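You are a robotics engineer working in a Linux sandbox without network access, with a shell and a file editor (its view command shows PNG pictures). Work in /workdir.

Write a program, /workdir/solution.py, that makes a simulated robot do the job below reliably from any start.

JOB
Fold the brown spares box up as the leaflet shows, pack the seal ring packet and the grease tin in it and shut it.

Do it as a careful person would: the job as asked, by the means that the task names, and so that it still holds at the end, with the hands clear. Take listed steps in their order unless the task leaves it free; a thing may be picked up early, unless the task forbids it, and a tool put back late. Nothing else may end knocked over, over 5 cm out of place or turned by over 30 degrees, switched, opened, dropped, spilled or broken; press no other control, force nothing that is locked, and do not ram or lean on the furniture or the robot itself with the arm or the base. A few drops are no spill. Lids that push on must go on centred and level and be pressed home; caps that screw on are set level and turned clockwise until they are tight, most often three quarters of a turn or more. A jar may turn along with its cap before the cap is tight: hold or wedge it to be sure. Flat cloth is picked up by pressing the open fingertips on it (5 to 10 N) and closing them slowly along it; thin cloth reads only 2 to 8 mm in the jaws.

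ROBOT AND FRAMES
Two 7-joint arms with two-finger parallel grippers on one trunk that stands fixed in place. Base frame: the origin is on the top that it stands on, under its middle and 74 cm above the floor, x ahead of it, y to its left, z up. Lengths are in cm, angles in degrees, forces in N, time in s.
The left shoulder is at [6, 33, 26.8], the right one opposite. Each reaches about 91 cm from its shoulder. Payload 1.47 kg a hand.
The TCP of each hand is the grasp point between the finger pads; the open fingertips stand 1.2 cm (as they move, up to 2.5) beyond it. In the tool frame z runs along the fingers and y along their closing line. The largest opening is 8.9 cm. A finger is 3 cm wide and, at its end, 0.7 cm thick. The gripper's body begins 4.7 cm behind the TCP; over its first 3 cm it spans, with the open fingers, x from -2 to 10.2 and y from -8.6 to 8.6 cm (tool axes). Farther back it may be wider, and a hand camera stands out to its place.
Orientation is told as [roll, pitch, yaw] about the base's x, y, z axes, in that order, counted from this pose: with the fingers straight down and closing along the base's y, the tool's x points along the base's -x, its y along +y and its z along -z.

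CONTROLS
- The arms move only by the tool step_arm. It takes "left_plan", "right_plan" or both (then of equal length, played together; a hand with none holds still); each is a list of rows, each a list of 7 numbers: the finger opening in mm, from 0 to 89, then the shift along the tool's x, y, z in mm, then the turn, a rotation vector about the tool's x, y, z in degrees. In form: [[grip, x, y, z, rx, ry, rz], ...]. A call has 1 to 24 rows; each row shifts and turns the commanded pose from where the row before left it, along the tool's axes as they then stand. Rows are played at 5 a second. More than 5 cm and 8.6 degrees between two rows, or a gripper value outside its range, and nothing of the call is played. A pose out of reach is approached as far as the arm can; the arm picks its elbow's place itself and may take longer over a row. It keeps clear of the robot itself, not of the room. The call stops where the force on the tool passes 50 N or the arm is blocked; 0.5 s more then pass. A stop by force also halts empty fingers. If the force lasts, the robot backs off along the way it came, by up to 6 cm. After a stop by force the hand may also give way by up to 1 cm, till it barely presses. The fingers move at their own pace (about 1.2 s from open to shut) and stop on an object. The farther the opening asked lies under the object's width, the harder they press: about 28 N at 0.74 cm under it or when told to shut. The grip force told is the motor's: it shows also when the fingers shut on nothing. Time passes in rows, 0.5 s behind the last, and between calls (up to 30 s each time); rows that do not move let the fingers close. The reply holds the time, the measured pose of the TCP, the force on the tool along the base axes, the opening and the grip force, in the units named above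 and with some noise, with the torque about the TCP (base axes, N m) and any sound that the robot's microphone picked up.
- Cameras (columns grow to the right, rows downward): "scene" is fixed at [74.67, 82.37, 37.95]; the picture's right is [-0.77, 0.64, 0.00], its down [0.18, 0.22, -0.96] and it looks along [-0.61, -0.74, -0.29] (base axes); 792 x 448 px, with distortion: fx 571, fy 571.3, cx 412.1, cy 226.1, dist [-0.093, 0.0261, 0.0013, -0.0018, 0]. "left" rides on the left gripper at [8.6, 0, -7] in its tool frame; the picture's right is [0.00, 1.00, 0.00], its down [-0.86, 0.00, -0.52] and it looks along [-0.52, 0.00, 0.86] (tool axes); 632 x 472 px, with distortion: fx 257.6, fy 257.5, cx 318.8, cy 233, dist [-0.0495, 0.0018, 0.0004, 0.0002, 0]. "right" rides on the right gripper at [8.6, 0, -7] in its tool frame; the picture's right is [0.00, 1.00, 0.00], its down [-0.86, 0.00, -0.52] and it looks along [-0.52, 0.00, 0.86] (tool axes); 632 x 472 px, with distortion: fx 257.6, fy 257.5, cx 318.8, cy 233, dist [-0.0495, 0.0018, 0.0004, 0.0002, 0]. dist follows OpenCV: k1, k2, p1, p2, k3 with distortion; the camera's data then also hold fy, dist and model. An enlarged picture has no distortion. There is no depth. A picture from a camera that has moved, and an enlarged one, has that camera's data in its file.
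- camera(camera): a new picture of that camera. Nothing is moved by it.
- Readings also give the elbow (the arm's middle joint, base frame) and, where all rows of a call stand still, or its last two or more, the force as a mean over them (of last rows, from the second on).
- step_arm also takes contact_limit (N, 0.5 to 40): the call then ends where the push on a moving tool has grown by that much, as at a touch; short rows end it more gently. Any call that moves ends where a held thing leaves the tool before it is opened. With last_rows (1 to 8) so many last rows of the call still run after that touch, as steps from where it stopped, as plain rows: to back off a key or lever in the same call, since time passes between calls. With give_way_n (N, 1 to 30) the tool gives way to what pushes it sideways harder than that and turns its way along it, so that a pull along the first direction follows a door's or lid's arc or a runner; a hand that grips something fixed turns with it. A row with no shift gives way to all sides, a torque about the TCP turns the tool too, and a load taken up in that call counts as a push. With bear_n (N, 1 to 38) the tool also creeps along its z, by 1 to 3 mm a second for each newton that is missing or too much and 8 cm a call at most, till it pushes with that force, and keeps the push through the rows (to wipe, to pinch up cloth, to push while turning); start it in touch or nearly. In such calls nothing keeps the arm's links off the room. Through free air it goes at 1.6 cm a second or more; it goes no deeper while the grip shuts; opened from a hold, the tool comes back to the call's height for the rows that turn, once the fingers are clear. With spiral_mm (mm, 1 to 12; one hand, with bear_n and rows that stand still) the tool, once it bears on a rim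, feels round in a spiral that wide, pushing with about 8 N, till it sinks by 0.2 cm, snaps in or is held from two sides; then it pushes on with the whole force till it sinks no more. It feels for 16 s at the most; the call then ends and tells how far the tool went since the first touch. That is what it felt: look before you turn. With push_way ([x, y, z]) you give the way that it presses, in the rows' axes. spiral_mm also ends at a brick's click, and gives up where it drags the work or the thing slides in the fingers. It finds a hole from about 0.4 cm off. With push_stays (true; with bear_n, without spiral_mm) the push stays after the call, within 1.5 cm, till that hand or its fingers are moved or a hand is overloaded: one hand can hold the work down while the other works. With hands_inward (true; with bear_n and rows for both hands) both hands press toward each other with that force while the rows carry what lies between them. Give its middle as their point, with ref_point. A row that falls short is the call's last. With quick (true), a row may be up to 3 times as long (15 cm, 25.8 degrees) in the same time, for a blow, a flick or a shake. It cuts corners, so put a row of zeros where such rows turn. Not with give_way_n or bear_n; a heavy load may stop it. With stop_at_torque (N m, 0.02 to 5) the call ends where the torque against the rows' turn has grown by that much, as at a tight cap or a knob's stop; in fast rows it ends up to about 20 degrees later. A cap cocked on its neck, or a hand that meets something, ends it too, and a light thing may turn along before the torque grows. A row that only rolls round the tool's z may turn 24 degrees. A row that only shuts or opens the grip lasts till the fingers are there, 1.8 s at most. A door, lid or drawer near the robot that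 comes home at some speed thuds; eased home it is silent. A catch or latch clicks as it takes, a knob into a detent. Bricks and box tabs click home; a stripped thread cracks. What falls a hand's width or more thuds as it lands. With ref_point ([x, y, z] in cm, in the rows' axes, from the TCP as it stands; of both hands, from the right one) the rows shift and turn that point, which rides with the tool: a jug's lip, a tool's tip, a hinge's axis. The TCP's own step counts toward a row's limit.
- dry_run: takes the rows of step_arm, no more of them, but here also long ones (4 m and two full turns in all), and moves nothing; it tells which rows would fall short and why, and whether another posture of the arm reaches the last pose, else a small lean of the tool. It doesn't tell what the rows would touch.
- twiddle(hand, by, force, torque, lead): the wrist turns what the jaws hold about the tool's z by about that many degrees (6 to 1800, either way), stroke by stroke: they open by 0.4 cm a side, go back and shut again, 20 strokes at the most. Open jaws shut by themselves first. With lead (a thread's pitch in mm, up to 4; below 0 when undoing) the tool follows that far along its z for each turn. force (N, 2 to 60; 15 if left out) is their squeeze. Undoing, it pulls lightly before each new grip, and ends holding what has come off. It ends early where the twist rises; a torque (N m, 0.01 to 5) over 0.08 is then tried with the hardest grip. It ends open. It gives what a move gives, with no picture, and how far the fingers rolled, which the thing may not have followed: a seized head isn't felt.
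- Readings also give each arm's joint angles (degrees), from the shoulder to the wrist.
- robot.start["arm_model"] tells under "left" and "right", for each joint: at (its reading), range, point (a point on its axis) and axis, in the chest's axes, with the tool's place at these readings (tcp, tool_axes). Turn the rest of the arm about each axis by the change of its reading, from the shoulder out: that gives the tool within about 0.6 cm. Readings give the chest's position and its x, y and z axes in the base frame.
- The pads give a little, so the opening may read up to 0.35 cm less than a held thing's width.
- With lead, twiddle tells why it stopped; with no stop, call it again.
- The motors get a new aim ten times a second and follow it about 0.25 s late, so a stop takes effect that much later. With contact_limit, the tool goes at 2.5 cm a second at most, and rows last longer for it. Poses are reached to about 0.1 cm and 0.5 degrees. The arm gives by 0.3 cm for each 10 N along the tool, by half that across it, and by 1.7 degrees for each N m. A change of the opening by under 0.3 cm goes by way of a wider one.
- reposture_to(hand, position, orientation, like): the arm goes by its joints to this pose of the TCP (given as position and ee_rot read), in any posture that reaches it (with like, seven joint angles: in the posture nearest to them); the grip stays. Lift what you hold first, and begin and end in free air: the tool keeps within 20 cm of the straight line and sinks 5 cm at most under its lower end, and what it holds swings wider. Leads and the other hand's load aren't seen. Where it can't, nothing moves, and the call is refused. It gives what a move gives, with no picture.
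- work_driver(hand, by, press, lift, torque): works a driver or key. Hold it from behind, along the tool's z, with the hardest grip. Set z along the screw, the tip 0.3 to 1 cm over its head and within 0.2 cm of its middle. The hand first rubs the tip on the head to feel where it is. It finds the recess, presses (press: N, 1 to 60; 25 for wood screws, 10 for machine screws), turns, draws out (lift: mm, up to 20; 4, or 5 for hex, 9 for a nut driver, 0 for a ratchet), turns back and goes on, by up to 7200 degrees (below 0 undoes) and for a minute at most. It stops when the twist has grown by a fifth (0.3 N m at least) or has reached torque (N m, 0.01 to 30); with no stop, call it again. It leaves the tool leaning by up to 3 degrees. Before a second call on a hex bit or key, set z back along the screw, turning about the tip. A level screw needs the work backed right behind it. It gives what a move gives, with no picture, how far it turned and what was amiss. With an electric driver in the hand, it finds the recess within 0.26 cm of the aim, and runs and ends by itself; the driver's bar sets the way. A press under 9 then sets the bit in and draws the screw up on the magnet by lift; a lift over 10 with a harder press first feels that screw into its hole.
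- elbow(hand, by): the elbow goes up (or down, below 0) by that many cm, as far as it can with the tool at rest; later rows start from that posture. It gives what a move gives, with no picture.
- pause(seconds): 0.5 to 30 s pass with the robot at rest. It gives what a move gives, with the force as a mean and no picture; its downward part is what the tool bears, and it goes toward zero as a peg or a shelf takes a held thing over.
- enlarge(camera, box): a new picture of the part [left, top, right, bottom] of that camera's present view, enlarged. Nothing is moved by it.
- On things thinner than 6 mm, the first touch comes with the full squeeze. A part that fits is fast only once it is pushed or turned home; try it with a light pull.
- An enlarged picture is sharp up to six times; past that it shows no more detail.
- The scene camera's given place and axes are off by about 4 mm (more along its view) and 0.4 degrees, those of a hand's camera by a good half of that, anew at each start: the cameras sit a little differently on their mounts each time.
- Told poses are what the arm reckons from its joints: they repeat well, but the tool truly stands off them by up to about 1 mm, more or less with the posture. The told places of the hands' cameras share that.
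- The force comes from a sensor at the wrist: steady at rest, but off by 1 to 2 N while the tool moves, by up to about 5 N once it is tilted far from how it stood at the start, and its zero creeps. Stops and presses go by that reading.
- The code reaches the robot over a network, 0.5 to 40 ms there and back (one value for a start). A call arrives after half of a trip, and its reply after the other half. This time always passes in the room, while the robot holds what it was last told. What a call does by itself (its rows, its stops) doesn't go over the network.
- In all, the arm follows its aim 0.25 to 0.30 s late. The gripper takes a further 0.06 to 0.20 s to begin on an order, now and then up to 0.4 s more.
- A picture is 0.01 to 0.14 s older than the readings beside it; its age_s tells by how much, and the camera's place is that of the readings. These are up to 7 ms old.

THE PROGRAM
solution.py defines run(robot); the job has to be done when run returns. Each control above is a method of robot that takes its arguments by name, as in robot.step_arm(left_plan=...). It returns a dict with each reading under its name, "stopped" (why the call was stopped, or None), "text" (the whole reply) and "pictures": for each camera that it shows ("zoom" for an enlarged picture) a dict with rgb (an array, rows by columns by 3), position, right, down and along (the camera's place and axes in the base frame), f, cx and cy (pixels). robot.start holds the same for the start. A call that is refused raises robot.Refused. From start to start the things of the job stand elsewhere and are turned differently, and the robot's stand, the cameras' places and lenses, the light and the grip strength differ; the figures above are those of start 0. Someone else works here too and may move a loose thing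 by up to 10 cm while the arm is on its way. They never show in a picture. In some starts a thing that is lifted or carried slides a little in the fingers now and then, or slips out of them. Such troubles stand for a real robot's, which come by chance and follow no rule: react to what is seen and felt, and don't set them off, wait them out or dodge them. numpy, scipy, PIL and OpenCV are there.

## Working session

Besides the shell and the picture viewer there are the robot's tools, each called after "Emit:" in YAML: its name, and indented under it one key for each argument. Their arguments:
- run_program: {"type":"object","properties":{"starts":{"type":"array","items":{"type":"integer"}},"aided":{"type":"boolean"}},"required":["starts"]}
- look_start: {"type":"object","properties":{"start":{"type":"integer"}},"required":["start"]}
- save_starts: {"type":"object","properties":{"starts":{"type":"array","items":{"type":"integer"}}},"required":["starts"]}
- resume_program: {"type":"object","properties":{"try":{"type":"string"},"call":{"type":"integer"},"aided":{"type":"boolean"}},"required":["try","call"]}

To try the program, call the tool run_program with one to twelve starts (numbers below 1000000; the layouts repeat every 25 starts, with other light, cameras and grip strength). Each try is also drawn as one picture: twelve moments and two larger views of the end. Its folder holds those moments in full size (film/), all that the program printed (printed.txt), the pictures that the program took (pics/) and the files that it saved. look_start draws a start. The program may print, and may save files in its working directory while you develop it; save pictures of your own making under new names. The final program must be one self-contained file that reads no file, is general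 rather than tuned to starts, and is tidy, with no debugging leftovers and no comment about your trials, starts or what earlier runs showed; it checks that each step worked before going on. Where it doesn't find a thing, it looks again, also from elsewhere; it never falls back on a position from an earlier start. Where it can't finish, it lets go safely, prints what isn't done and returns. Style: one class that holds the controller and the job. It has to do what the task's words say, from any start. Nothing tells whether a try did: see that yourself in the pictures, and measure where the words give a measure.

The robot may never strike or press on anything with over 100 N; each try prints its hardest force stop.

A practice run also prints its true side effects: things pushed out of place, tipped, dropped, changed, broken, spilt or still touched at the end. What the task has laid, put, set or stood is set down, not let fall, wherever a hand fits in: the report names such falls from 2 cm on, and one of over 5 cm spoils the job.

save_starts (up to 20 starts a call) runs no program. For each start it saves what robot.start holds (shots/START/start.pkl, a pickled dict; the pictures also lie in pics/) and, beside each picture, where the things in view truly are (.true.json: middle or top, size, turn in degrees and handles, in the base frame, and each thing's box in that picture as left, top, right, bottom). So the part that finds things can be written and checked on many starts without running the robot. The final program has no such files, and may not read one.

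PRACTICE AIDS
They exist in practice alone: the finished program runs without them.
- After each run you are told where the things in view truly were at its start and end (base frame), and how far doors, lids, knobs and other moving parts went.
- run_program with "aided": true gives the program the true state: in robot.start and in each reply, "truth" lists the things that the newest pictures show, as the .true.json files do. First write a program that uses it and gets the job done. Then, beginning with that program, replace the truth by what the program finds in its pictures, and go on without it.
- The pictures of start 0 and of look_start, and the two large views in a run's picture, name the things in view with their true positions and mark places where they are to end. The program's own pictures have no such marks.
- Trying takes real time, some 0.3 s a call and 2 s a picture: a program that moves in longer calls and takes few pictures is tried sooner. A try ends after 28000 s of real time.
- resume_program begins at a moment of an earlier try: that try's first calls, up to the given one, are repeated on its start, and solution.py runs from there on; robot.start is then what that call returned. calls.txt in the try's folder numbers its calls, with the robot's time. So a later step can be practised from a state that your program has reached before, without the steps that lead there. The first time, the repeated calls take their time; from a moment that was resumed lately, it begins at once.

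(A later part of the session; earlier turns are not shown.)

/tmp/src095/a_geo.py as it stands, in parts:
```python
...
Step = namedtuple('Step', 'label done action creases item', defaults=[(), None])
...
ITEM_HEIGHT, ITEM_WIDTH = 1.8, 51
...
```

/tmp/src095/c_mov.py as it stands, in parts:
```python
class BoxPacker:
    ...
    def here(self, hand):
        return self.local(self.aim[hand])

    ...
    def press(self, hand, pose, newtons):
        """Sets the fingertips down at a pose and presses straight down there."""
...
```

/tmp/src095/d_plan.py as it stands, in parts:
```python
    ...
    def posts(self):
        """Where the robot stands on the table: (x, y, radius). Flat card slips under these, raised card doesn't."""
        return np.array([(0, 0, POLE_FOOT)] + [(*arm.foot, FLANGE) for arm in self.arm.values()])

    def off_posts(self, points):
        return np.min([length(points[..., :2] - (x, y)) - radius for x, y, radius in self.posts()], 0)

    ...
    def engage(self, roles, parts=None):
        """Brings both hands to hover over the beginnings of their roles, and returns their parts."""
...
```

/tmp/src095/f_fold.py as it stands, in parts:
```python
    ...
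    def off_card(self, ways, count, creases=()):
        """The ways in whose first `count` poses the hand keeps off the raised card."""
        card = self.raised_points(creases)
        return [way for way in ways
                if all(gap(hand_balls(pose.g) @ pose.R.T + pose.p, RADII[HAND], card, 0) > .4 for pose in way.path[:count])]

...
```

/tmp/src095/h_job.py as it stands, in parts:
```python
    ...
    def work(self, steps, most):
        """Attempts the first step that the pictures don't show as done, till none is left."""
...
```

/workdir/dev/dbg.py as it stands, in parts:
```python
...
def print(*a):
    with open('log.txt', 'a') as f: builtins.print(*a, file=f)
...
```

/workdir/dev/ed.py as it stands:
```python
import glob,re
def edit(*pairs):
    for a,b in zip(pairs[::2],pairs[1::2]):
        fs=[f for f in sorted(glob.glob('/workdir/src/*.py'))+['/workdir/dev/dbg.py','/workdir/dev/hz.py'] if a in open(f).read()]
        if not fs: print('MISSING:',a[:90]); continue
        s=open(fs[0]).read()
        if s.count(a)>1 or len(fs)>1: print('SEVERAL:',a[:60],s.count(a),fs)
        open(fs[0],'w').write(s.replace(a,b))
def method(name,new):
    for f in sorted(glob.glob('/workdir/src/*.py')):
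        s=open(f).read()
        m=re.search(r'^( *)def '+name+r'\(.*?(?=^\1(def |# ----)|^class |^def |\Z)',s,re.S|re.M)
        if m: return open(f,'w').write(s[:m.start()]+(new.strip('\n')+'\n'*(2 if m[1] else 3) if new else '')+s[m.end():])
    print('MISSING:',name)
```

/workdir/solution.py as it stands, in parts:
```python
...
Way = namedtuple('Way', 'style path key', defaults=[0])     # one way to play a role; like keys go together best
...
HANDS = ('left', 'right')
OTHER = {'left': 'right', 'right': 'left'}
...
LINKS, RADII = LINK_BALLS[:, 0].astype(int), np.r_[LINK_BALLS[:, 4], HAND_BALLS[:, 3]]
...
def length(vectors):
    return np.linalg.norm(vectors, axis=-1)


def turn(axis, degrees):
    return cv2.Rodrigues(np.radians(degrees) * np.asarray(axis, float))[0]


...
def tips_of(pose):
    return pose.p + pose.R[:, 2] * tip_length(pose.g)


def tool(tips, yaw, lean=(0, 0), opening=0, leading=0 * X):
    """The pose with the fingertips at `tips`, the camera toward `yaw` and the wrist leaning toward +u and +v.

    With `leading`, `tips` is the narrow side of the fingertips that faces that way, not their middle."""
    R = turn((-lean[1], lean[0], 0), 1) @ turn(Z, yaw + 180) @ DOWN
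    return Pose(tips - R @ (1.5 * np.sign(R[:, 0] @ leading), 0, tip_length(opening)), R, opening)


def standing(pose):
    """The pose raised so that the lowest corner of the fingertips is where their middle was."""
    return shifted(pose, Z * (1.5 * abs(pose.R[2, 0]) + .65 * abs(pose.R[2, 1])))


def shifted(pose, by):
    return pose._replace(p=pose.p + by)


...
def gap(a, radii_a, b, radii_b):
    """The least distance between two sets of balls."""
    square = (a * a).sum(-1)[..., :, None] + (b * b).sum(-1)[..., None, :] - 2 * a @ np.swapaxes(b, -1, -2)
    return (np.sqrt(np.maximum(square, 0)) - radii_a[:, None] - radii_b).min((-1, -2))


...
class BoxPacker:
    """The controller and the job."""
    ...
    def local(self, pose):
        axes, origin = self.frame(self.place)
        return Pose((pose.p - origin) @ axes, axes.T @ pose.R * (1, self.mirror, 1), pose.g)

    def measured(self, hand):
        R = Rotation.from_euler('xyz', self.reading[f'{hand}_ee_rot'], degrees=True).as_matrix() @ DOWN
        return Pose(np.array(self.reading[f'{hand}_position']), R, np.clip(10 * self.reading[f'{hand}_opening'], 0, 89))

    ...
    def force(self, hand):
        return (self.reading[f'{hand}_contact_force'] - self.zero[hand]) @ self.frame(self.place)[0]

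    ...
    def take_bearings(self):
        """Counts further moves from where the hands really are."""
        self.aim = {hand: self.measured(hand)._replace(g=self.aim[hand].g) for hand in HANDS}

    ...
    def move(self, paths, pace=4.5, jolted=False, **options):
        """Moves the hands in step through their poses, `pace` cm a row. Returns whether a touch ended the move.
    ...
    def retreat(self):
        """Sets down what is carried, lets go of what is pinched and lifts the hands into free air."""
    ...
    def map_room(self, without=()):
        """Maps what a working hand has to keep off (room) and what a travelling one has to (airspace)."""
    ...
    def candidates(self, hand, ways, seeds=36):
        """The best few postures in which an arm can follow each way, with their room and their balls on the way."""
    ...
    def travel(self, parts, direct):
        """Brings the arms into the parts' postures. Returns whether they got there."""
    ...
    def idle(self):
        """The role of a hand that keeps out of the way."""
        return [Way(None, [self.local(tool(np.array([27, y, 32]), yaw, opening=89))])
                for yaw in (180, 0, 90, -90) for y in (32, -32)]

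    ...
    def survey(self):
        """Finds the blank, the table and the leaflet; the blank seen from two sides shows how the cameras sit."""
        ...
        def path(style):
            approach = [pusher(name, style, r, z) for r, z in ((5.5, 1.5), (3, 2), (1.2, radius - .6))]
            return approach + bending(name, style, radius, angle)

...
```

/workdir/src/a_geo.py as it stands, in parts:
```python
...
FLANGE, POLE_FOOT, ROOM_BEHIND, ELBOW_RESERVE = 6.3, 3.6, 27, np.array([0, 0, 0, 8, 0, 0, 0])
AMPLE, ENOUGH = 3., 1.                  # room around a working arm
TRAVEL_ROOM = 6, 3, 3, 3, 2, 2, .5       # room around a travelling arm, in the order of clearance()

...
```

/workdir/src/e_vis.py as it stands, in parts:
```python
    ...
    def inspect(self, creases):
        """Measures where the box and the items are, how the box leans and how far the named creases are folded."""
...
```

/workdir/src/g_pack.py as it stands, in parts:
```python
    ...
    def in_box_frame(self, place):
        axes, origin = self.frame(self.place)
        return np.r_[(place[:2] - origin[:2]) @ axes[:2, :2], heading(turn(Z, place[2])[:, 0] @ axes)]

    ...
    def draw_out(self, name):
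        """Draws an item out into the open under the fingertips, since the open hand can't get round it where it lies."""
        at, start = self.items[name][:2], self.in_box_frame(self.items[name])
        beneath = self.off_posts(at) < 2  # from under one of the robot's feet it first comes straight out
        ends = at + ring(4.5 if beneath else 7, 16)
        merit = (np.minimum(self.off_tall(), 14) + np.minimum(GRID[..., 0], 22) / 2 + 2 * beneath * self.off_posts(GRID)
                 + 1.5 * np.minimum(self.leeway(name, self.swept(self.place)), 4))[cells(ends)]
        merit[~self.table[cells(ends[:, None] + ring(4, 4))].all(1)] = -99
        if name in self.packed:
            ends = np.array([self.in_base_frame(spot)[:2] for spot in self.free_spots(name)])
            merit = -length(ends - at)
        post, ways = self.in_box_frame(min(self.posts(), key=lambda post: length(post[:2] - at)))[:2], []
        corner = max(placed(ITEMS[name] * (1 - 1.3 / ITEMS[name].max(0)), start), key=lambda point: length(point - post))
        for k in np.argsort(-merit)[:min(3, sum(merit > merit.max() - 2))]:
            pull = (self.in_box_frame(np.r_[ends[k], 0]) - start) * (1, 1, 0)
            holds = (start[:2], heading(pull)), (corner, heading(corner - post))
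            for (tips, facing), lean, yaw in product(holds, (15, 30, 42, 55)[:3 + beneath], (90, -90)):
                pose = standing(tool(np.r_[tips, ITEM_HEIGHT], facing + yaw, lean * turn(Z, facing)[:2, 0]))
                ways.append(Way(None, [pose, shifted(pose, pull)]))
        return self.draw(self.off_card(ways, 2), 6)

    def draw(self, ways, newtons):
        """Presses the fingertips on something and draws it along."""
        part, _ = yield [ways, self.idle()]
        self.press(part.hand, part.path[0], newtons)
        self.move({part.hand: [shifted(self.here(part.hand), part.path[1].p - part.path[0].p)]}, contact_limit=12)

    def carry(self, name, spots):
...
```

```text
truly, at the end (base frame, cm): brown spares box inside top [24.3, -6.1, 0.3], turned -21.0 degrees; brown spares box wall top middle [21.0, -15.0, 5.5], turned to 80.8 degrees (shut 90.0, open 0.0); brown spares box lid middle [24.5, -5.6, 5.2], turned to 93.6 degrees (shut 90.0, open 0.0); brown spares box left lid wing middle [16.3, -2.9, 3.1], turned to 93.8 degrees (shut 90.0, open 0.0); brown spares box left side middle [15.7, -3.0, 2.8], turned to 89.7 degrees (shut 90.0, open 0.0); brown spares box inner wall middle [21.1, -14.6, 3.0], turned to 98.3 degrees (shut 90.0, open 0.0); brown spares box front wall middle [20.8, -15.3, 2.8], turned to 89.5 degrees (shut 90.0, open 0.0); brown spares box lid flap middle [21.2, -14.2, 2.7], turned to 86.3 degrees (shut 90.0, open 0.0); brown spares box back wall middle [27.6, 2.9, 2.8], turned to 88.2 degrees (shut 90.0, open 0.0); brown spares box right lid wing middle [32.5, -8.9, 3.1], turned to 90.0 degrees (shut 90.0, open 0.0); brown spares box right side middle [32.8, -9.4, 2.8], turned to 89.9 degrees (shut 90.0, open 0.0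)
truly, parts that move: brown spares box right side turns from 90 (shut) to 0 (open) degrees: 0 at the start, 0 to 143.6 on the way, 89.9 at the end; brown spares box right front ear turns from 90 (shut) to 0 (open) degrees: -0 at the start, -20.2 to 146.7 on the way, 89.6 at the end; brown spares box right back ear turns from 90 (shut) to 0 (open) degrees: 0 at the start, -20.2 to 167.8 on the way, 93.7 at the end; brown spares box front wall turns from 90 (shut) to 0 (open) degrees: -0 at the start, -0 to 90.5 on the way, 89.5 at the end; brown spares box wall top turns from 90 (shut) to 0 (open) degrees: -0 at the start, -0.2 to 96.2 on the way, 80.8 at the end; brown spares box back wall turns from 90 (shut) to 0 (open) degrees: -0 at the start, -2.4 to 90.7 on the way, 88.2 at the end; brown spares box inner wall turns from 90 (shut) to 0 (open) degrees: -0 at the start, -0 to 109.2 on the way, 98.3 at the end; brown spares box right lid wing turns from 90 (shut) to 0 (open) degrees: 0 at the start, 0 to 161.4 on the way, 90 at the end
Trying to move the box: stopped in row 10 (left hand): the force on the tool passed its limit at 50 N (the readings are from after the stop); the commanded pose is now the measured one.
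The box is folded, packed and shut.

start 208: the program ran to its end; ended at 1261 s after 707 calls; force stops 0; side effects: none; picture: runs/096_start208/film.png
truly, at the start (base frame, cm): brown spares box middle [17.2, 16.4, 0.2], turned 7.0 degrees; seal ring packet middle [10.9, -20.2, 0.9], turned -171.0 degrees; brown spares box inside top [17.1, 16.6, 0.3], turned 7.0 degrees; grease tin middle [3.7, -10.4, 0.9], turned 94.0 degrees; brown spares box right front ear middle [30.4, 5.7, 0.2], turned to -0.0 degrees (shut 90.0, open 0.0); brown spares box right lid wing middle [24.8, 42.0, 0.2], turned to 0.0 degrees (shut 90.0, open 0.0); brown spares box right back ear middle [27.3, 30.0, 0.2], turned to 0.0 degrees (shut 90.0, open 0.0); brown spares box inner wall middle [19.5, -1.7, 0.2], turned to -0.0 degrees (shut 90.0, open 0.0); brown spares box wall top middle [19.1, 1.2, 0.2], turned to -0.0 degrees (shut 90.0, open 0.0); brown spares box right side middle [28.9, 17.9, 0.2], turned to 0.0 degrees (shut 90.0, open 0.0); brown spares box front wall middle [18.7, 4.2, 0.2], turned to -0.0 degrees (shut 90.0, open 0.0); brown spares box lid middle [14.1, 40.3, 0.2], turned to 0.0 degrees (shut 90.0, open 0.0); brown spares box back wall middle [15.6, 28.6, 0.2], turned to -0.0 degrees (shut 90.0, open 0.0); brown spares box lid flap middle [12.7, 51.6, 0.2], turned to 0.0 degrees (shut 90.0, open 0.0)
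truly, at the end (base frame, cm): brown spares box inside top [24.5, -6.0, 0.3], turned -18.0 degrees; brown spares box wall top middle [21.6, -15.0, 5.5], turned to 81.8 degrees (shut 90.0, open 0.0); brown spares box lid middle [24.7, -5.5, 5.1], turned to 94.1 degrees (shut 90.0, open 0.0); brown spares box inner wall middle [21.7, -14.7, 2.9], turned to 97.4 degrees (shut 90.0, open 0.0); brown spares box front wall middle [21.5, -15.3, 2.8], turned to 89.5 degrees (shut 90.0, open 0.0); brown spares box lid flap middle [21.8, -14.2, 2.6], turned to 85.7 degrees (shut 90.0, open 0.0); brown spares box right lid wing middle [32.9, -8.4, 3.0], turned to 89.9 degrees (shut 90.0, open 0.0); brown spares box right side middle [33.2, -9.0, 2.8], turned to 89.6 degrees (shut 90.0, open 0.0); brown spares box left lid wing middle [16.5, -3.1, 3.0], turned to 95.3 degrees (shut 90.0, open 0.0); brown spares box left side middle [15.8, -3.3, 2.8], turned to 89.7 degrees (shut 90.0, open 0.0); brown spares box back wall middle [27.5, 3.1, 2.8], turned to 87.8 degrees (shut 90.0, open 0.0)
truly, parts that move: brown spares box right front ear turns from 90 (shut) to 0 (open) degrees: -0 at the start, -23.3 to 149 on the way, 89.6 at the end; brown spares box right lid wing turns from 90 (shut) to 0 (open) degrees: 0 at the start, 0 to 159.2 on the way, 89.9 at the end; brown spares box right back ear turns from 90 (shut) to 0 (open) degrees: 0 at the start, -23.3 to 163.7 on the way, 90.2 at the end; brown spares box inner wall turns from 90 (shut) to 0 (open) degrees: -0 at the start, -0 to 109.2 on the way, 97.4 at the end; brown spares box wall top turns from 90 (shut) to 0 (open) degrees: -0 at the start, -0.2 to 96.9 on the way, 81.8 at the end; brown spares box right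 side turns from 90 (shut) to 0 (open) degrees: 0 at the start, 0 to 144.7 on the way, 89.6 at the end; brown spares box front wall turns from 90 (shut) to 0 (open) degrees: -0 at the start, -0 to 90.5 on the way, 89.5 at the end; brown spares box lid turns from 90 (shut) to 0 (open) degrees: 0 at the start, -3.2 to 94.1 on the way, 94.1 at the end
The box is folded, packed and shut.

start 210: the program ran to its end; ended at 1144 s after 654 calls; force stops 0; side effects: none; picture: runs/096_start210/film.png
truly, at the start (base frame, cm): brown spares box middle [23.7, 7.5, 0.2], turned 1.0 degrees; seal ring packet middle [24.5, -26.1, 0.9], turned 120.0 degrees; brown spares box inside top [23.7, 7.7, 0.3], turned 1.0 degrees; grease tin middle [11.6, -23.1, 0.9], turned -118.0 degrees; brown spares box right side middle [35.6, 7.7, 0.2], turned to 0.0 degrees (shut 90.0, open 0.0); brown spares box right front ear middle [35.7, -4.6, 0.2], turned to -0.0 degrees (shut 90.0, open 0.0); brown spares box right back ear middle [35.4, 19.9, 0.2], turned to 0.0 degrees (shut 90.0, open 0.0); brown spares box front wall middle [23.9, -4.8, 0.2], turned to -0.0 degrees (shut 90.0, open 0.0); brown spares box wall top middle [23.9, -7.8, 0.2], turned to -0.0 degrees (shut 90.0, open 0.0); brown spares box back wall middle [23.6, 19.8, 0.2], turned to -0.0 degrees (shut 90.0, open 0.0); brown spares box inner wall middle [24.0, -10.7, 0.2], turned to -0.0 degrees (shut 90.0, open 0.0); brown spares box right lid wing middle [34.2, 32.1, 0.2], turned to 0.0 degrees (shut 90.0, open 0.0); brown spares box left side middle [11.9, 7.4, 0.2], turned to 0.0 degrees (shut 90.0, open 0.0); brown spares box lid middle [23.5, 31.6, 0.2], turned to 0.0 degrees (shut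 90.0, open 0.0); brown spares box left back ear middle [11.8, 19.6, 0.2], turned to 0.0 degrees (shut 90.0, open 0.0)
truly, at the end (base frame, cm): brown spares box inside top [25.5, -5.9, 0.3], turned -13.0 degrees; brown spares box wall top middle [23.4, -15.2, 5.5], turned to 82.6 degrees (shut 90.0, open 0.0); brown spares box lid middle [25.6, -5.4, 5.4], turned to 92.5 degrees (shut 90.0, open 0.0); brown spares box lid flap middle [23.5, -14.4, 3.1], turned to 87.4 degrees (shut 90.0, open 0.0); brown spares box inner wall middle [23.5, -14.8, 2.9], turned to 96.6 degrees (shut 90.0, open 0.0); brown spares box front wall middle [23.3, -15.5, 2.8], turned to 89.5 degrees (shut 90.0, open 0.0); brown spares box right lid wing middle [34.0, -7.7, 3.3], turned to 89.9 degrees (shut 90.0, open 0.0); brown spares box right side middle [34.4, -8.1, 2.8], turned to 89.7 degrees (shut 90.0, open 0.0); brown spares box left lid wing middle [17.2, -3.9, 3.3], turned to 94.8 degrees (shut 90.0, open 0.0); brown spares box left side middle [16.5, -4.1, 2.8], turned to 89.5 degrees (shut 90.0, open 0.0); brown spares box back wall middle [27.5, 3.4, 2.8], turned to 88.0 degrees (shut 90.0, open 0.0)
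truly, parts that move: brown spares box right side turns from 90 (shut) to 0 (open) degrees: 0 at the start, 0 to 143.3 on the way, 89.7 at the end; brown spares box right front ear turns from 90 (shut) to 0 (open) degrees: -0 at the start, -19.5 to 152.2 on the way, 89.6 at the end; brown spares box right back ear turns from 90 (shut) to 0 (open) degrees: 0 at the start, -19.5 to 166.7 on the way, 92.8 at the end; brown spares box front wall turns from 90 (shut) to 0 (open) degrees: -0 at the start, -0.1 to 90.6 on the way, 89.5 at the end; brown spares box wall top turns from 90 (shut) to 0 (open) degrees: -0 at the start, -0 to 97.3 on the way, 82.6 at the end; brown spares box back wall turns from 90 (shut) to 0 (open) degrees: -0 at the start, -0.3 to 90.8 on the way, 88 at the end; brown spares box inner wall turns from 90 (shut) to 0 (open) degrees: -0 at the start, -0 to 109.1 on the way, 96.6 at the end; brown spares box right lid wing turns from 90 (shut) to 0 (open) degrees: 0 at the start, 0 to 161.6 on the way, 89.9 at the end
The box is folded, packed and shut.

start 211: the program ran to its end; ended at 1783 s after 981 calls; force stops 0; side effects: none; picture: runs/096_start211/film.png
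truly, at the start (base frame, cm): brown spares box middle [17.1, -8.4, 0.2], turned -177.0 degrees; seal ring packet middle [4.1, 18.0, 0.9], turned -76.0 degrees; brown spares box inside top [17.1, -8.5, 0.3], turned -177.0 degrees; grease tin middle [16.7, 26.1, 0.9], turned -47.0 degrees; leaflet middle [43.8, -10.6, 13.3], turned -93.0 degrees; brown spares box left front ear middle [28.2, 4.5, 0.2], turned to -0.0 degrees (shut 90.0, open 0.0); brown spares box left side middle [28.9, -7.7, 0.2], turned to 0.0 degrees (shut 90.0, open 0.0); marker pen middle [45.0, 34.0, 0.9], turned -70.0 degrees; parts bin middle [49.0, 71.0, 6.3], turned -90.0 degrees; brown spares box front wall middle [16.4, 3.9, 0.2], turned to -0.0 degrees (shut 90.0, open 0.0); brown spares box wall top middle [16.2, 6.9, 0.2], turned to -0.0 degrees (shut 90.0, open 0.0); brown spares box inner wall middle [16.0, 9.8, 0.2], turned to -0.0 degrees (shut 90.0, open 0.0); brown spares box left back ear middle [29.6, -19.9, 0.2], turned to 0.0 degrees (shut 90.0, open 0.0); brown spares box back wall middle [17.8, -20.7, 0.2], turned to -0.0 degrees (shut 90.0, open 0.0)
truly, at the end (base frame, cm): brown spares box middle [20.2, 9.1, 0.2], turned -173.0 degrees; brown spares box wall top middle [19.0, 18.4, 5.5], turned to 81.0 degrees (shut 90.0, open 0.0); brown spares box lid middle [20.3, 8.4, 5.1], turned to 94.1 degrees (shut 90.0, open 0.0); brown spares box inner wall middle [19.1, 18.0, 2.9], turned to 98.1 degrees (shut 90.0, open 0.0); brown spares box front wall middle [19.0, 18.7, 2.8], turned to 89.5 degrees (shut 90.0, open 0.0); brown spares box lid flap middle [19.1, 17.5, 2.6], turned to 85.8 degrees (shut 90.0, open 0.0); brown spares box left front ear middle [25.2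, 19.1, 2.8], turned to 89.6 degrees (shut 90.0, open 0.0); leaflet middle [43.9, -10.6, 13.3], turned -93.0 degrees; brown spares box left lid wing middle [28.9, 9.7, 3.0], turned to 89.7 degrees (shut 90.0, open 0.0); brown spares box left side middle [29.3, 10.2, 2.8], turned to 90.0 degrees (shut 90.0, open 0.0); brown spares box right lid wing middle [11.8, 7.6, 3.0], turned to 94.5 degrees (shut 90.0, open 0.0); brown spares box back wall middle [21.4, -0.6, 2.8], turned to 88.0 degrees (shut 90.0, open 0.0); brown spares box right side middle [11.1, 8.0, 2.8], turned to 89.7 degrees (shut 90.0, open 0.0); marker pen middle [45.0, 34.0, 0.9], turned -70.0 degrees
truly, parts that move: brown spares box left front ear turns from 90 (shut) to 0 (open) degrees: -0 at the start, -22.2 to 158.7 on the way, 89.6 at the end; brown spares box left side turns from 90 (shut) to 0 (open) degrees: 0 at the start, 0 to 144.3 on the way, 90 at the end; brown spares box front wall turns from 90 (shut) to 0 (open) degrees: -0 at the start, -0 to 90.5 on the way, 89.5 at the end; brown spares box wall top turns from 90 (shut) to 0 (open) degrees: -0 at the start, -0 to 97.4 on the way, 81 at the end; brown spares box inner wall turns from 90 (shut) to 0 (open) degrees: -0 at the start, -0 to 108.9 on the way, 98.1 at the end; brown spares box left back ear turns from 90 (shut) to 0 (open) degrees: 0 at the start, -22.1 to 165.6 on the way, 91.8 at the end; brown spares box back wall turns from 90 (shut) to 0 (open) degrees: -0 at the start, -2.2 to 90.5 on the way, 88 at the end; brown spares box left lid wing turns from 90 (shut) to 0 (open) degrees: 0 at the start, 0 to 161.7 on the way, 89.7 at the end
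The box is folded, packed and shut.

start 212: the program ran to its end; ended at 1102 s after 628 calls; force stops 0; side effects: none; picture: runs/096_start212/film.png
truly, at the start (base frame, cm): brown spares box middle [17.0, 12.5, 0.2], turned 12.0 degrees; seal ring packet middle [23.8, -17.8, 0.9], turned -8.0 degrees; brown spares box inside top [17.0, 12.7, 0.3], turned 12.0 degrees; grease tin middle [14.2, -21.4, 0.9], turned -93.0 degrees; brown spares box right side middle [28.6, 14.9, 0.2], turned to 0.0 degrees (shut 90.0, open 0.0); brown spares box right front ear middle [31.1, 2.9, 0.2], turned to -0.0 degrees (shut 90.0, open 0.0); brown spares box right back ear middle [26.1, 26.9, 0.2], turned to 0.0 degrees (shut 90.0, open 0.0); brown spares box inner wall middle [20.8, -5.4, 0.2], turned to -0.0 degrees (shut 90.0, open 0.0); brown spares box wall top middle [20.2, -2.5, 0.2], turned to -0.0 degrees (shut 90.0, open 0.0); brown spares box front wall middle [19.6, 0.4, 0.2], turned to -0.0 degrees (shut 90.0, open 0.0); brown spares box back wall middle [14.5, 24.6, 0.2], turned to -0.0 degrees (shut 90.0, open 0.0); brown spares box right lid wing middle [22.6, 38.7, 0.2], turned to 0.0 degrees (shut 90.0, open 0.0); brown spares box left front ear middle [8.0, -1.9, 0.2], turned to -0.0 degrees (shut 90.0, open 0.0)
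truly, at the end (base frame, cm): brown spares box inside top [23.4, -3.1, 0.3], turned -3.0 degrees; brown spares box wall top middle [22.9, -12.6, 5.5], turned to 81.7 degrees (shut 90.0, open 0.0); brown spares box lid middle [23.4, -2.6, 5.2], turned to 93.4 degrees (shut 90.0, open 0.0); brown spares box inner wall middle [23.0, -12.2, 2.9], turned to 97.5 degrees (shut 90.0, open 0.0); brown spares box lid flap middle [23.0, -11.8, 2.8], turned to 86.5 degrees (shut 90.0, open 0.0); brown spares box front wall middle [22.9, -12.9, 2.8], turned to 89.5 degrees (shut 90.0, open 0.0); brown spares box left lid wing middle [14.9, -2.4, 3.1], turned to 94.7 degrees (shut 90.0, open 0.0); brown spares box left side middle [14.2, -2.8, 2.8], turned to 89.6 degrees (shut 90.0, open 0.0); brown spares box right lid wing middle [32.1, -3.3, 3.1], turned to 89.8 degrees (shut 90.0, open 0.0); brown spares box right side middle [32.6, -3.7, 2.8], turned to 89.6 degrees (shut 90.0, open 0.0); brown spares box back wall middle [23.9, 6.5, 2.8], turned to 88.0 degrees (shut 90.0, open 0.0)
truly, parts that move: brown spares box right side turns from 90 (shut) to 0 (open) degrees: 0 at the start, 0 to 142.4 on the way, 89.6 at the end; brown spares box right front ear turns from 90 (shut) to 0 (open) degrees: -0 at the start, -17 to 154 on the way, 89.6 at the end; brown spares box right back ear turns from 90 (shut) to 0 (open) degrees: 0 at the start, -17 to 165 on the way, 92.2 at the end; brown spares box inner wall turns from 90 (shut) to 0 (open) degrees: -0 at the start, -0 to 108.2 on the way, 97.5 at the end; brown spares box wall top turns from 90 (shut) to 0 (open) degrees: -0 at the start, -0 to 97.1 on the way, 81.7 at the end; brown spares box front wall turns from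 90 (shut) to 0 (open) degrees: -0 at the start, -0 to 90.6 on the way, 89.5 at the end; brown spares box back wall turns from 90 (shut) to 0 (open) degrees: -0 at the start, -0.3 to 90.6 on the way, 88 at the end; brown spares box right lid wing turns from 90 (shut) to 0 (open) degrees: 0 at the start, 0 to 162.5 on the way, 89.8 at the end
The box is folded, packed and shut.

start 216: the program ran to its end; ended at 1298 s after 703 calls; force stops 0; side effects: none; picture: runs/096_start216/film.png
truly, at the start (base frame, cm): brown spares box middle [20.1, -8.2, 0.2], turned 175.0 degrees; brown spares box inside top [20.1, -8.3, 0.3], turned 175.0 degrees; grease tin middle [33.3, 19.6, 0.9], turned 16.0 degrees; leaflet middle [50.0, -9.5, 13.3], turned -89.0 degrees; marker pen middle [45.0, 34.0, 0.9], turned -70.0 degrees; brown spares box left side middle [31.9, -9.2, 0.2], turned to 0.0 degrees (shut 90.0, open 0.0); brown spares box left front ear middle [32.9, 3.1, 0.2], turned to -0.0 degrees (shut 90.0, open 0.0); brown spares box left back ear middle [30.8, -21.4, 0.2], turned to 0.0 degrees (shut 90.0, open 0.0); brown spares box front wall middle [21.1, 4.1, 0.2], turned to -0.0 degrees (shut 90.0, open 0.0); brown spares box wall top middle [21.4, 7.1, 0.2], turned to -0.0 degrees (shut 90.0, open 0.0); brown spares box back wall middle [19.1, -20.4, 0.2], turned to -0.0 degrees (shut 90.0, open 0.0); brown spares box inner wall middle [21.6, 10.0, 0.2], turned to -0.0 degrees (shut 90.0, open 0.0); brown spares box left lid wing middle [28.8, -33.5, 0.2], turned to 0.0 degrees (shut 90.0, open 0.0); parts bin middle [49.0, 71.0, 6.3], turned -90.0 degrees
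truly, at the end (base frame, cm): brown spares box inside top [23.7, 5.9, 0.3], turned -168.0 degrees; leaflet middle [50.0, -9.5, 13.3], turned -89.0 degrees; brown spares box wall top middle [21.8, 15.2, 5.5], turned to 80.9 degrees (shut 90.0, open 0.0); brown spares box lid middle [23.9, 5.4, 5.4], turned to 92.5 degrees (shut 90.0, open 0.0); brown spares box lid flap middle [22.0, 14.4, 3.1], turned to 87.4 degrees (shut 90.0, open 0.0); brown spares box inner wall middle [21.9, 14.8, 2.9], turned to 98.2 degrees (shut 90.0, open 0.0); brown spares box front wall middle [21.8, 15.5, 2.8], turned to 89.5 degrees (shut 90.0, open 0.0); brown spares box left lid wing middle [32.3, 7.4, 3.3], turned to 90.0 degrees (shut 90.0, open 0.0); brown spares box left side middle [32.7, 7.9, 2.8], turned to 89.6 degrees (shut 90.0, open 0.0); brown spares box right lid wing middle [15.4, 4.0, 3.3], turned to 95.0 degrees (shut 90.0, open 0.0); brown spares box right side middle [14.7, 4.2, 2.8], turned to 89.5 degrees (shut 90.0, open 0.0); brown spares box back wall middle [25.7, -3.5, 2.8], turned to 87.9 degrees (shut 90.0, open 0.0); marker pen middle [45.0, 34.0, 0.9], turned -70.0 degrees
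truly, parts that move: brown spares box left side turns from 90 (shut) to 0 (open) degrees: 0 at the start, 0 to 146.3 on the way, 89.6 at the end; brown spares box left front ear turns from 90 (shut) to 0 (open) degrees: -0 at the start, -27.9 to 155.1 on the way, 89.6 at the end; brown spares box left back ear turns from 90 (shut) to 0 (open) degrees: 0 at the start, -27.8 to 165 on the way, 92 at the end; brown spares box front wall turns from 90 (shut) to 0 (open) degrees: -0 at the start, -0 to 90.5 on the way, 89.5 at the end; brown spares box wall top turns from 90 (shut) to 0 (open) degrees: -0 at the start, -0 to 97.3 on the way, 80.9 at the end; brown spares box back wall turns from 90 (shut) to 0 (open) degrees: -0 at the start, -2.5 to 90.6 on the way, 87.9 at the end; brown spares box inner wall turns from 90 (shut) to 0 (open) degrees: -0 at the start, -0 to 109.2 on the way, 98.2 at the end; brown spares box left lid wing turns from 90 (shut) to 0 (open) degrees: 0 at the start, 0 to 162.9 on the way, 90 at the end
The box is folded, packed and shut.
```

```bash
cd /workdir && cp -r src /tmp/src096 && cp solution.py /tmp/final096.py && cat > /tmp/x1.py <<'E'
def run(robot):
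    b = BoxPacker(robot); b.retreat(); b.survey(); b.map_room()
    foot = b.arm['left'].foot; f = -30; o = turn(Z, f)[:, 0]
    for hand, lean, yaw, g in [(h, l, y, g) for h in HANDS for l, y, g in ((30, 90, 0), (55, 90, 0), (68, 180, 0), (55, 0, 0), (55,180,76))]:
        ways = [Way(None, [b.local(standing(tool(np.r_[foot, 1.8] + 11 * o, f + s * yaw, lean * o[:2], g)))]) for s in (1, -1)]
        A = b.candidates(hand, ways); B = b.candidates(OTHER[hand], b.idle())
        pairs = [(min(a.room, c.room, gap(a.balls, RADII, c.balls, RADII).min() - .5) - a.cost - c.cost, a, c) for a in A for c in B]
        if not pairs: builtins.print(hand, lean, yaw, 'no plan'); continue
        _, a, c = max(pairs, key=lambda p: p[0])
        if not b.travel([a, c], True): builtins.print(hand, lean, yaw, 'no way'); continue
        try:
            b.take_bearings(); b.move({hand: a.path[:1]}, contact_limit=4)
            r = b.move({hand: [b.local(shifted(b.aim[hand], -5 * o))]}, .5, contact_limit=3)
        except Exception as e: r = e
        t = tips_of(b.measured(hand))
        builtins.print(hand, lean, yaw, g, r, 'r=%.1f z=%.1f' % (length(t[:2] - foot), t[2]), b.force(hand), [l[-130:] for l in b.reading['text'].split('\n') if 'short' in l][:1])
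        b.take_bearings()
        with suppress(Exception): b.move({hand: a.path[:1]})
        b.retreat()
E
bash dev/mk none "" /tmp/x1.py
```

```text
(no output)
```

Emit:
resume_program:
  try: "096_start200"
  call: 1

```text
start 200: the program ran to its end; ended at 180 s after 91 calls; force stops 0; side effects: none; picture: runs/097_start200/film.png
truly, at the start (base frame, cm): brown spares box middle [18.3, 13.9, 0.2], turned 12.0 degrees; seal ring packet middle [23.2, -24.3, 0.9], turned -33.0 degrees; brown spares box inside top [18.3, 14.1, 0.3], turned 12.0 degrees; grease tin middle [13.3, -19.0, 0.9], turned -20.0 degrees; brown spares box right side middle [29.9, 16.4, 0.2], turned to 0.0 degrees (shut 90.0, open 0.0); brown spares box right front ear middle [32.4, 4.4, 0.2], turned to -0.0 degrees (shut 90.0, open 0.0); brown spares box right back ear middle [27.3, 28.4, 0.2], turned to 0.0 degrees (shut 90.0, open 0.0); brown spares box inner wall middle [22.2, -3.9, 0.2], turned to -0.0 degrees (shut 90.0, open 0.0); brown spares box front wall middle [20.9, 1.8, 0.2], turned to -0.0 degrees (shut 90.0, open 0.0); brown spares box wall top middle [21.5, -1.1, 0.2], turned to -0.0 degrees (shut 90.0, open 0.0); brown spares box back wall middle [15.7, 25.9, 0.2], turned to -0.0 degrees (shut 90.0, open 0.0); brown spares box right lid wing middle [23.7, 40.1, 0.2], turned to 0.0 degrees (shut 90.0, open 0.0); brown spares box left side middle [6.8, 11.4, 0.2], turned to 0.0 degrees (shut 90.0, open 0.0)
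truly, at the end (base frame, cm): brown spares box middle [18.3, 13.9, 0.2], turned 12.0 degrees; seal ring packet middle [23.2, -24.3, 0.9], turned -33.0 degrees; brown spares box inside top [18.3, 14.1, 0.3], turned 12.0 degrees; grease tin middle [13.3, -19.0, 0.9], turned -20.0 degrees; brown spares box back wall middle [15.7, 25.9, 0.2], turned to 0.0 degrees (shut 90.0, open 0.0); brown spares box right back ear middle [27.2, 28.4, 0.2], turned to 0.0 degrees (shut 90.0, open 0.0); brown spares box lid middle [13.2, 37.5, 0.2], turned to -0.0 degrees (shut 90.0, open 0.0); brown spares box left back ear middle [4.2, 23.4, 0.2], turned to 0.0 degrees (shut 90.0, open 0.0); brown spares box right lid wing middle [23.7, 40.1, 0.2], turned to 0.0 degrees (shut 90.0, open 0.0); brown spares box left lid wing middle [2.6, 35.6, 0.2], turned to 0.0 degrees (shut 90.0, open 0.0); brown spares box right side middle [29.8, 16.4, 0.2], turned to 0.0 degrees (shut 90.0, open 0.0); brown spares box left side middle [6.7, 11.4, 0.2], turned to 0.0 degrees (shut 90.0, open 0.0); brown spares box lid flap middle [10.8, 48.6, 0.2], turned to 0.0 degrees (shut 90.0, open 0.0); brown spares box front wall middle [20.9, 1.8, 0.2], turned to -0.0 degrees (shut 90.0, open 0.0); brown spares box right front ear middle [32.4, 4.4, 0.2], turned to -0.0 degrees (shut 90.0, open 0.0); brown spares box wall top middle [21.5, -1.1, 0.2], turned to -0.0 degrees (shut 90.0, open 0.0)
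truly, parts that move: brown spares box right side turns from 90 (shut) to 0 (open) degrees: 0 at the start, 0 to 0 on the way, 0 at the end; brown spares box right front ear turns from 90 (shut) to 0 (open) degrees: -0 at the start, -0 to -0 on the way, -0 at the end; brown spares box right back ear turns from 90 (shut) to 0 (open) degrees: 0 at the start, 0 to 0 on the way, 0 at the end; brown spares box inner wall turns from 90 (shut) to 0 (open) degrees: -0 at the start, -0 to -0 on the way, -0 at the end; brown spares box front wall turns from 90 (shut) to 0 (open) degrees: -0 at the start, -0 to -0 on the way, -0 at the end; brown spares box wall top turns from 90 (shut) to 0 (open) degrees: -0 at the start, -0 to -0 on the way, -0 at the end; brown spares box back wall turns from 90 (shut) to 0 (open) degrees: -0 at the start, -0 to -0 on the way, 0 at the end; brown spares box right lid wing turns from 90 (shut) to 0 (open) degrees: 0 at the start, 0 to 0 on the way, 0 at the end
left 30 90 0 an arm fell short r=9.0 z=2.1 [0.6 0.4 0.5] ["ut of reach, approached as far as the arm can: row 6 (row 6: the arm would meet the robot's body; short by 0.5 cm and 0.0 degrees)"]
left 55 90 0 an arm fell short r=8.3 z=2.4 [0.7 1.4 1.2] ["ut of reach, approached as far as the arm can: row 6 (row 6: the arm would meet the robot's body; short by 0.3 cm and 0.0 degrees)"]
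left 68 180 0 an arm fell short r=8.8 z=3.1 [0.9 1.4 1.7] ["ut of reach, approached as far as the arm can: row 6 (row 6: the arm would meet the robot's body; short by 0.5 cm and 0.0 degrees)"]
left 55 0 0 an arm fell short r=9.1 z=3.0 [0.9 1.1 1.6] ["ut of reach, approached as far as the arm can: row 5 (row 5: the arm would meet the robot's body; short by 0.5 cm and 0.0 degrees)"]
left 55 180 76 an arm fell short r=8.3 z=3.0 [0.9 1.2 1.2] ["ut of reach, approached as far as the arm can: row 7 (row 7: the arm would meet the robot's body; short by 0.4 cm and 0.0 degrees)"]
right 30 90 0 an arm fell short r=8.9 z=2.2 [ 0.2 -1.   0.9] ["ut of reach, approached as far as the arm can: row 6 (row 6: the arm would meet the robot's body; short by 0.5 cm and 0.0 degrees)"]
right 55 90 0 an arm fell short r=8.4 z=2.4 [ 0.4 -1.8  1.9] ["ut of reach, approached as far as the arm can: row 6 (row 6: the arm would meet the robot's body; short by 0.3 cm and 0.0 degrees)"]
right 68 180 0 an arm fell short r=8.8 z=3.2 [ 0.7 -2.2  2.5] ["ut of reach, approached as far as the arm can: row 6 (row 6: the arm would meet the robot's body; short by 0.5 cm and 0.0 degrees)"]
right 55 0 0 an arm fell short r=9.1 z=3.0 [ 0.6 -1.8  2. ] ["ut of reach, approached as far as the arm can: row 5 (row 5: the arm would meet the robot's body; short by 0.5 cm and 0.0 degrees)"]
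right 55 180 76 an arm fell short r=8.5 z=3.1 [ 0.5 -1.9  1.8] ["ut of reach, approached as far as the arm can: row 6 (row 6: the arm would meet the robot's body; short by 0.3 cm and 0.0 degrees)"]
```

```bash
cd /workdir && python3 - <<'E'
exec(open('dev/ed.py').read())
edit('''key=lambda point: length(point - post))
''','''key=lambda point: length(point - post))
        corner = post + (corner - post) * max(1, (nearest[2] + POST_BERTH) / length(corner - post))
''','''        post, ways = self.in_box_frame(min(self.posts(), key=lambda post: length(post[:2] - at)))[:2], []
''','''        nearest = min(self.posts(), key=lambda post: length(post[:2] - at))
        post, ways = self.in_box_frame(nearest * (1, 1, 0))[:2], []
''','''AMPLE, ENOUGH = 3., 1. ''','''POST_BERTH = 2.2                        # the fingertips come no nearer than this to where the robot stands
AMPLE, ENOUGH = 3., 1. ''','''3, 2, 2, .5       # room''','''3, 2, 2, .5      # room''')
E
cat > /tmp/x2.py <<'E'
def run(robot):
    b = BoxPacker(robot); b.retreat(); b.survey(); b.map_room(); P = builtins.print
    foot = b.arm['left'].foot; f = -25; o = turn(Z, f)[:, 0]
    globals()['print'] = P
    for name, r in TESTS:
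        spot = np.r_[foot + 17 * o[:2], f + 90]
        step = Step('set', lambda: b.items[name] is not None and length(b.items[name][:2] - spot[:2]) < 1.5, partial(b.carry, name, lambda: [b.in_box_frame(spot)]), item=name)
        b.work([step], 6)
        b.map_room([name])
        ways = [Way(None, [b.local(standing(tool(np.r_[foot, .4] + d * o, f + s * 90, 50 * o[:2]))) for d in (23, r + 3)]) for s in (1, -1)]
        a, _ = b.engage([ways, b.idle()]); b.take_bearings(); b.move({a.hand: a.path[:1]}, contact_limit=4)
        with suppress(RuntimeError): b.move({a.hand: a.path[1:]}, contact_limit=4)
        b.take_bearings(); b.move({a.hand: [b.local(shifted(b.aim[a.hand], 4 * o))]})
        b.inspect(()); P('pushed', name, b.items[name], b.reading['t'])
        spot = np.r_[foot + (26 if 'tin' in name else 17) * o[:2], f + 90]
        att = b.attempt
        def attempt(*x):
            try: att(*x)
            finally: P('  attempt', b.items[name], None if b.items[name] is None else length(b.items[name][:2] - foot))
        b.attempt = attempt
        try: b.work([step], 6); P('got it')
        except RuntimeError as e: P(e)
        b.attempt = att
TESTS = [('grease tin', 6.9), ('seal ring packet', 6.2)]
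E
bash dev/mk none "" /tmp/x2.py
```

```text
(no output)
```

Emit:
resume_program:
  try: "096_start188"
  call: 1

```text
start 188: the program crashed; ended at 191 s after 113 calls; force stops 0; side effects: none; picture: runs/098_start188/film.png
truly, at the start (base frame, cm): brown spares box middle [16.5, -7.0, 0.2], turned 173.0 degrees; seal ring packet middle [2.6, 21.1, 0.9], turned 29.0 degrees; brown spares box inside top [16.5, -7.1, 0.3], turned 173.0 degrees; marker pen middle [45.0, 34.0, 0.9], turned -70.0 degrees; brown spares box left front ear middle [29.8, 3.7, 0.2], turned to -0.0 degrees (shut 90.0, open 0.0); parts bin middle [49.0, 71.0, 6.3], turned -90.0 degrees; leaflet middle [43.6, -19.4, 13.3], turned -95.0 degrees; brown spares box left side middle [28.3, -8.5, 0.2], turned to 0.0 degrees (shut 90.0, open 0.0); brown spares box inner wall middle [18.9, 11.1, 0.2], turned to -0.0 degrees (shut 90.0, open 0.0); brown spares box wall top middle [18.5, 8.2, 0.2], turned to -0.0 degrees (shut 90.0, open 0.0); brown spares box front wall middle [18.1, 5.3, 0.2], turned to -0.0 degrees (shut 90.0, open 0.0); brown spares box left back ear middle [26.7, -20.6, 0.2], turned to 0.0 degrees (shut 90.0, open 0.0)
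truly, at the end (base frame, cm): brown spares box middle [16.5, -7.0, 0.2], turned 173.0 degrees; seal ring packet middle [2.6, 21.1, 0.9], turned 29.0 degrees; brown spares box inside top [16.5, -7.1, 0.3], turned 173.0 degrees; grease tin middle [11.7, 30.6, 0.9], turned 1.0 degrees; brown spares box left lid wing middle [24.1, -32.6, 0.2], turned to 0.0 degrees (shut 90.0, open 0.0); brown spares box lid middle [13.4, -30.9, 0.2], turned to 0.0 degrees (shut 90.0, open 0.0); brown spares box front wall middle [18.1, 5.3, 0.2], turned to -0.0 degrees (shut 90.0, open 0.0); brown spares box left front ear middle [29.8, 3.7, 0.2], turned to -0.0 degrees (shut 90.0, open 0.0); brown spares box left side middle [28.3, -8.5, 0.2], turned to 0.0 degrees (shut 90.0, open 0.0); brown spares box wall top middle [18.5, 8.2, 0.2], turned to -0.0 degrees (shut 90.0, open 0.0); brown spares box back wall middle [15.0, -19.2, 0.2], turned to -0.0 degrees (shut 90.0, open 0.0); brown spares box left back ear middle [26.7, -20.6, 0.2], turned to 0.0 degrees (shut 90.0, open 0.0); brown spares box inner wall middle [18.9, 11.1, 0.2], turned to -0.0 degrees (shut 90.0, open 0.0); brown spares box lid flap middle [12.0, -42.1, 0.2], turned to 0.0 degrees (shut 90.0, open 0.0); leaflet middle [43.6, -19.4, 13.3], turned -95.0 degrees; brown spares box right lid wing middle [2.7, -29.9, 0.2], turned to 0.0 degrees (shut 90.0, open 0.0)
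truly, parts that move: brown spares box left front ear turns from 90 (shut) to 0 (open) degrees: -0 at the start, -0 to -0 on the way, -0 at the end; brown spares box left side turns from 90 (shut) to 0 (open) degrees: 0 at the start, 0 to 0 on the way, 0 at the end; brown spares box inner wall turns from 90 (shut) to 0 (open) degrees: -0 at the start, -0 to -0 on the way, -0 at the end; brown spares box wall top turns from 90 (shut) to 0 (open) degrees: -0 at the start, -0 to -0 on the way, -0 at the end; brown spares box front wall turns from 90 (shut) to 0 (open) degrees: -0 at the start, -0 to -0 on the way, -0 at the end; brown spares box left back ear turns from 90 (shut) to 0 (open) degrees: 0 at the start, 0 to 0 on the way, 0 at the end; brown spares box back wall turns from 90 (shut) to 0 (open) degrees: -0 at the start, -0 to -0 on the way, -0 at the end; brown spares box left lid wing turns from 90 (shut) to 0 (open) degrees: 0 at the start, 0 to 0 on the way, 0 at the end
Trying to set: an arm fell short.
Trying to set: an arm fell short.
Trying to set: an arm fell short.
Trying to set: an arm fell short.
Trying to set: an arm fell short.
Trying to set: an arm fell short.
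Traceback (most recent call last):
  File "solution.py", line 1784, in run
    b.work([step], 6)
    ~~~~~~^^^^^^^^^^^
  File "solution.py", line 1649, in work
    raise RuntimeError(f'could not {step.label}')
RuntimeError: could not set
```

```bash
cd /workdir && python3 - <<'E'
exec(open('dev/ed.py').read())
edit('''                pose = standing(tool(np.r_[tips, ITEM_HEIGHT], facing + yaw, lean * turn(Z, facing)[:2, 0]))
                ways.append(Way(None, [pose, shifted(pose, pull)]))
        return self.draw(self.off_card(ways, 2), 6)
''','''                outward = turn(Z, facing)[:, 0]
                pose = standing(tool(np.r_[tips, ITEM_HEIGHT], facing + yaw, lean * outward[:2]))
                from_aside = [shifted(pose, 1.5 * outward)] if beneath else []
                ways.append(Way(None, [*from_aside, pose, shifted(pose, pull)]))
        return self.draw(self.off_card(ways, 3), 6)
''','''        self.press(part.hand, part.path[0], newtons)
        self.move({part.hand: [shifted(self.here(part.hand), part.path[1].p - part.path[0].p)]}, contact_limit=12)
''','''        *from_aside, start, end = part.path
        if from_aside:
            self.move({part.hand: [shifted(start, Z * .3)]}, .3)
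        self.press(part.hand, start, newtons)
        self.move({part.hand: [shifted(self.here(part.hand), end.p - start.p)]}, contact_limit=12)
''','beneath = self.off_posts(at) < 2 ','beneath = self.off_posts(at) < 3 ')
E
bash dev/mk none "" /tmp/x2.py
```

```text
(no output)
```

Emit:
resume_program:
  try: "096_start211"
  call: 1

```text
start 211: the program crashed; ended at 250 s after 163 calls; force stops 0; side effects: none; picture: runs/099_start211/film.png
truly, at the start (base frame, cm): brown spares box middle [17.1, -8.4, 0.2], turned -177.0 degrees; seal ring packet middle [4.1, 18.0, 0.9], turned -76.0 degrees; brown spares box inside top [17.1, -8.5, 0.3], turned -177.0 degrees; grease tin middle [16.7, 26.1, 0.9], turned -47.0 degrees; leaflet middle [43.8, -10.6, 13.3], turned -93.0 degrees; brown spares box left front ear middle [28.2, 4.5, 0.2], turned to -0.0 degrees (shut 90.0, open 0.0); brown spares box left side middle [28.9, -7.7, 0.2], turned to 0.0 degrees (shut 90.0, open 0.0); marker pen middle [45.0, 34.0, 0.9], turned -70.0 degrees; parts bin middle [49.0, 71.0, 6.3], turned -90.0 degrees; brown spares box front wall middle [16.4, 3.9, 0.2], turned to -0.0 degrees (shut 90.0, open 0.0); brown spares box wall top middle [16.2, 6.9, 0.2], turned to -0.0 degrees (shut 90.0, open 0.0); brown spares box inner wall middle [16.0, 9.8, 0.2], turned to -0.0 degrees (shut 90.0, open 0.0); brown spares box left back ear middle [29.6, -19.9, 0.2], turned to 0.0 degrees (shut 90.0, open 0.0); brown spares box back wall middle [17.8, -20.7, 0.2], turned to -0.0 degrees (shut 90.0, open 0.0)
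truly, at the end (base frame, cm): brown spares box middle [17.1, -8.4, 0.2], turned -177.0 degrees; seal ring packet middle [21.4, 26.1, 0.9], turned -115.0 degrees; brown spares box inside top [17.1, -8.5, 0.3], turned -177.0 degrees; grease tin middle [29.6, 22.1, 0.9], turned 175.0 degrees; brown spares box lid middle [18.5, -32.5, 0.2], turned to 0.0 degrees (shut 90.0, open 0.0); brown spares box front wall middle [16.4, 3.9, 0.2], turned to -0.0 degrees (shut 90.0, open 0.0); brown spares box wall top middle [16.2, 6.9, 0.2], turned to -0.0 degrees (shut 90.0, open 0.0); brown spares box back wall middle [17.8, -20.7, 0.2], turned to -0.0 degrees (shut 90.0, open 0.0); brown spares box left lid wing middle [29.3, -32.2, 0.2], turned to 0.0 degrees (shut 90.0, open 0.0); brown spares box right lid wing middle [7.8, -33.5, 0.2], turned to 0.0 degrees (shut 90.0, open 0.0); brown spares box inner wall middle [16.0, 9.8, 0.2], turned to -0.0 degrees (shut 90.0, open 0.0); brown spares box left front ear middle [28.2, 4.5, 0.2], turned to -0.0 degrees (shut 90.0, open 0.0); brown spares box right front ear middle [4.6, 3.2, 0.2], turned to -0.0 degrees (shut 90.0, open 0.0); brown spares box lid flap middle [19.2, -43.8, 0.2], turned to 0.0 degrees (shut 90.0, open 0.0); brown spares box left side middle [28.9, -7.7, 0.2], turned to 0.0 degrees (shut 90.0, open 0.0); brown spares box right side middle [5.3, -9.1, 0.2], turned to 0.0 degrees (shut 90.0, open 0.0)
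truly, parts that move: brown spares box left front ear turns from 90 (shut) to 0 (open) degrees: -0 at the start, -0 to -0 on the way, -0 at the end; brown spares box left side turns from 90 (shut) to 0 (open) degrees: 0 at the start, 0 to 0 on the way, 0 at the end; brown spares box front wall turns from 90 (shut) to 0 (open) degrees: -0 at the start, -0 to -0 on the way, -0 at the end; brown spares box wall top turns from 90 (shut) to 0 (open) degrees: -0 at the start, -0 to -0 on the way, -0 at the end; brown spares box inner wall turns from 90 (shut) to 0 (open) degrees: -0 at the start, -0 to -0 on the way, -0 at the end; brown spares box left back ear turns from 90 (shut) to 0 (open) degrees: 0 at the start, 0 to 0 on the way, 0 at the end; brown spares box back wall turns from 90 (shut) to 0 (open) degrees: -0 at the start, -0 to -0 on the way, -0 at the end; brown spares box left lid wing turns from 90 (shut) to 0 (open) degrees: 0 at the start, 0 to 0 on the way, 0 at the end
pushed grease tin [12.5 30.1  0. ] 99.1
  attempt [12.6 30.1  2.5] 7.221142568873708
  attempt [17.2 30.1  2. ] 11.515941125240264
  attempt [29.6 22.  65. ] 26.000000000000004
got it
Traceback (most recent call last):
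  File "solution.py", line 1792, in run
    a, _ = b.engage([ways, b.idle()]); b.take_bearings(); b.move({a.hand: a.path[:1]}, contact_limit=4)
           ~~~~~~~~^^^^^^^^^^^^^^^^^^
  File "solution.py", line 754, in engage
    raise RuntimeError('the arms find no way there')
RuntimeError: the arms find no way there
```

```bash
cd /workdir && sed -i "s/spot = np.r_\[foot + (26 if 'tin' in name else 17) \* o\[:2\], f + 90\]/spot = np.r_[(36, 38) if 'tin' in name else foot + 19 * o[:2], f + 90]/; s/('grease tin', 6.9), ('seal ring packet', 6.2)/('grease tin', 6.5), ('seal ring packet', 5.4)/" /tmp/x2.py && bash dev/mk none "" /tmp/x2.py
```

```text
(no output)
```

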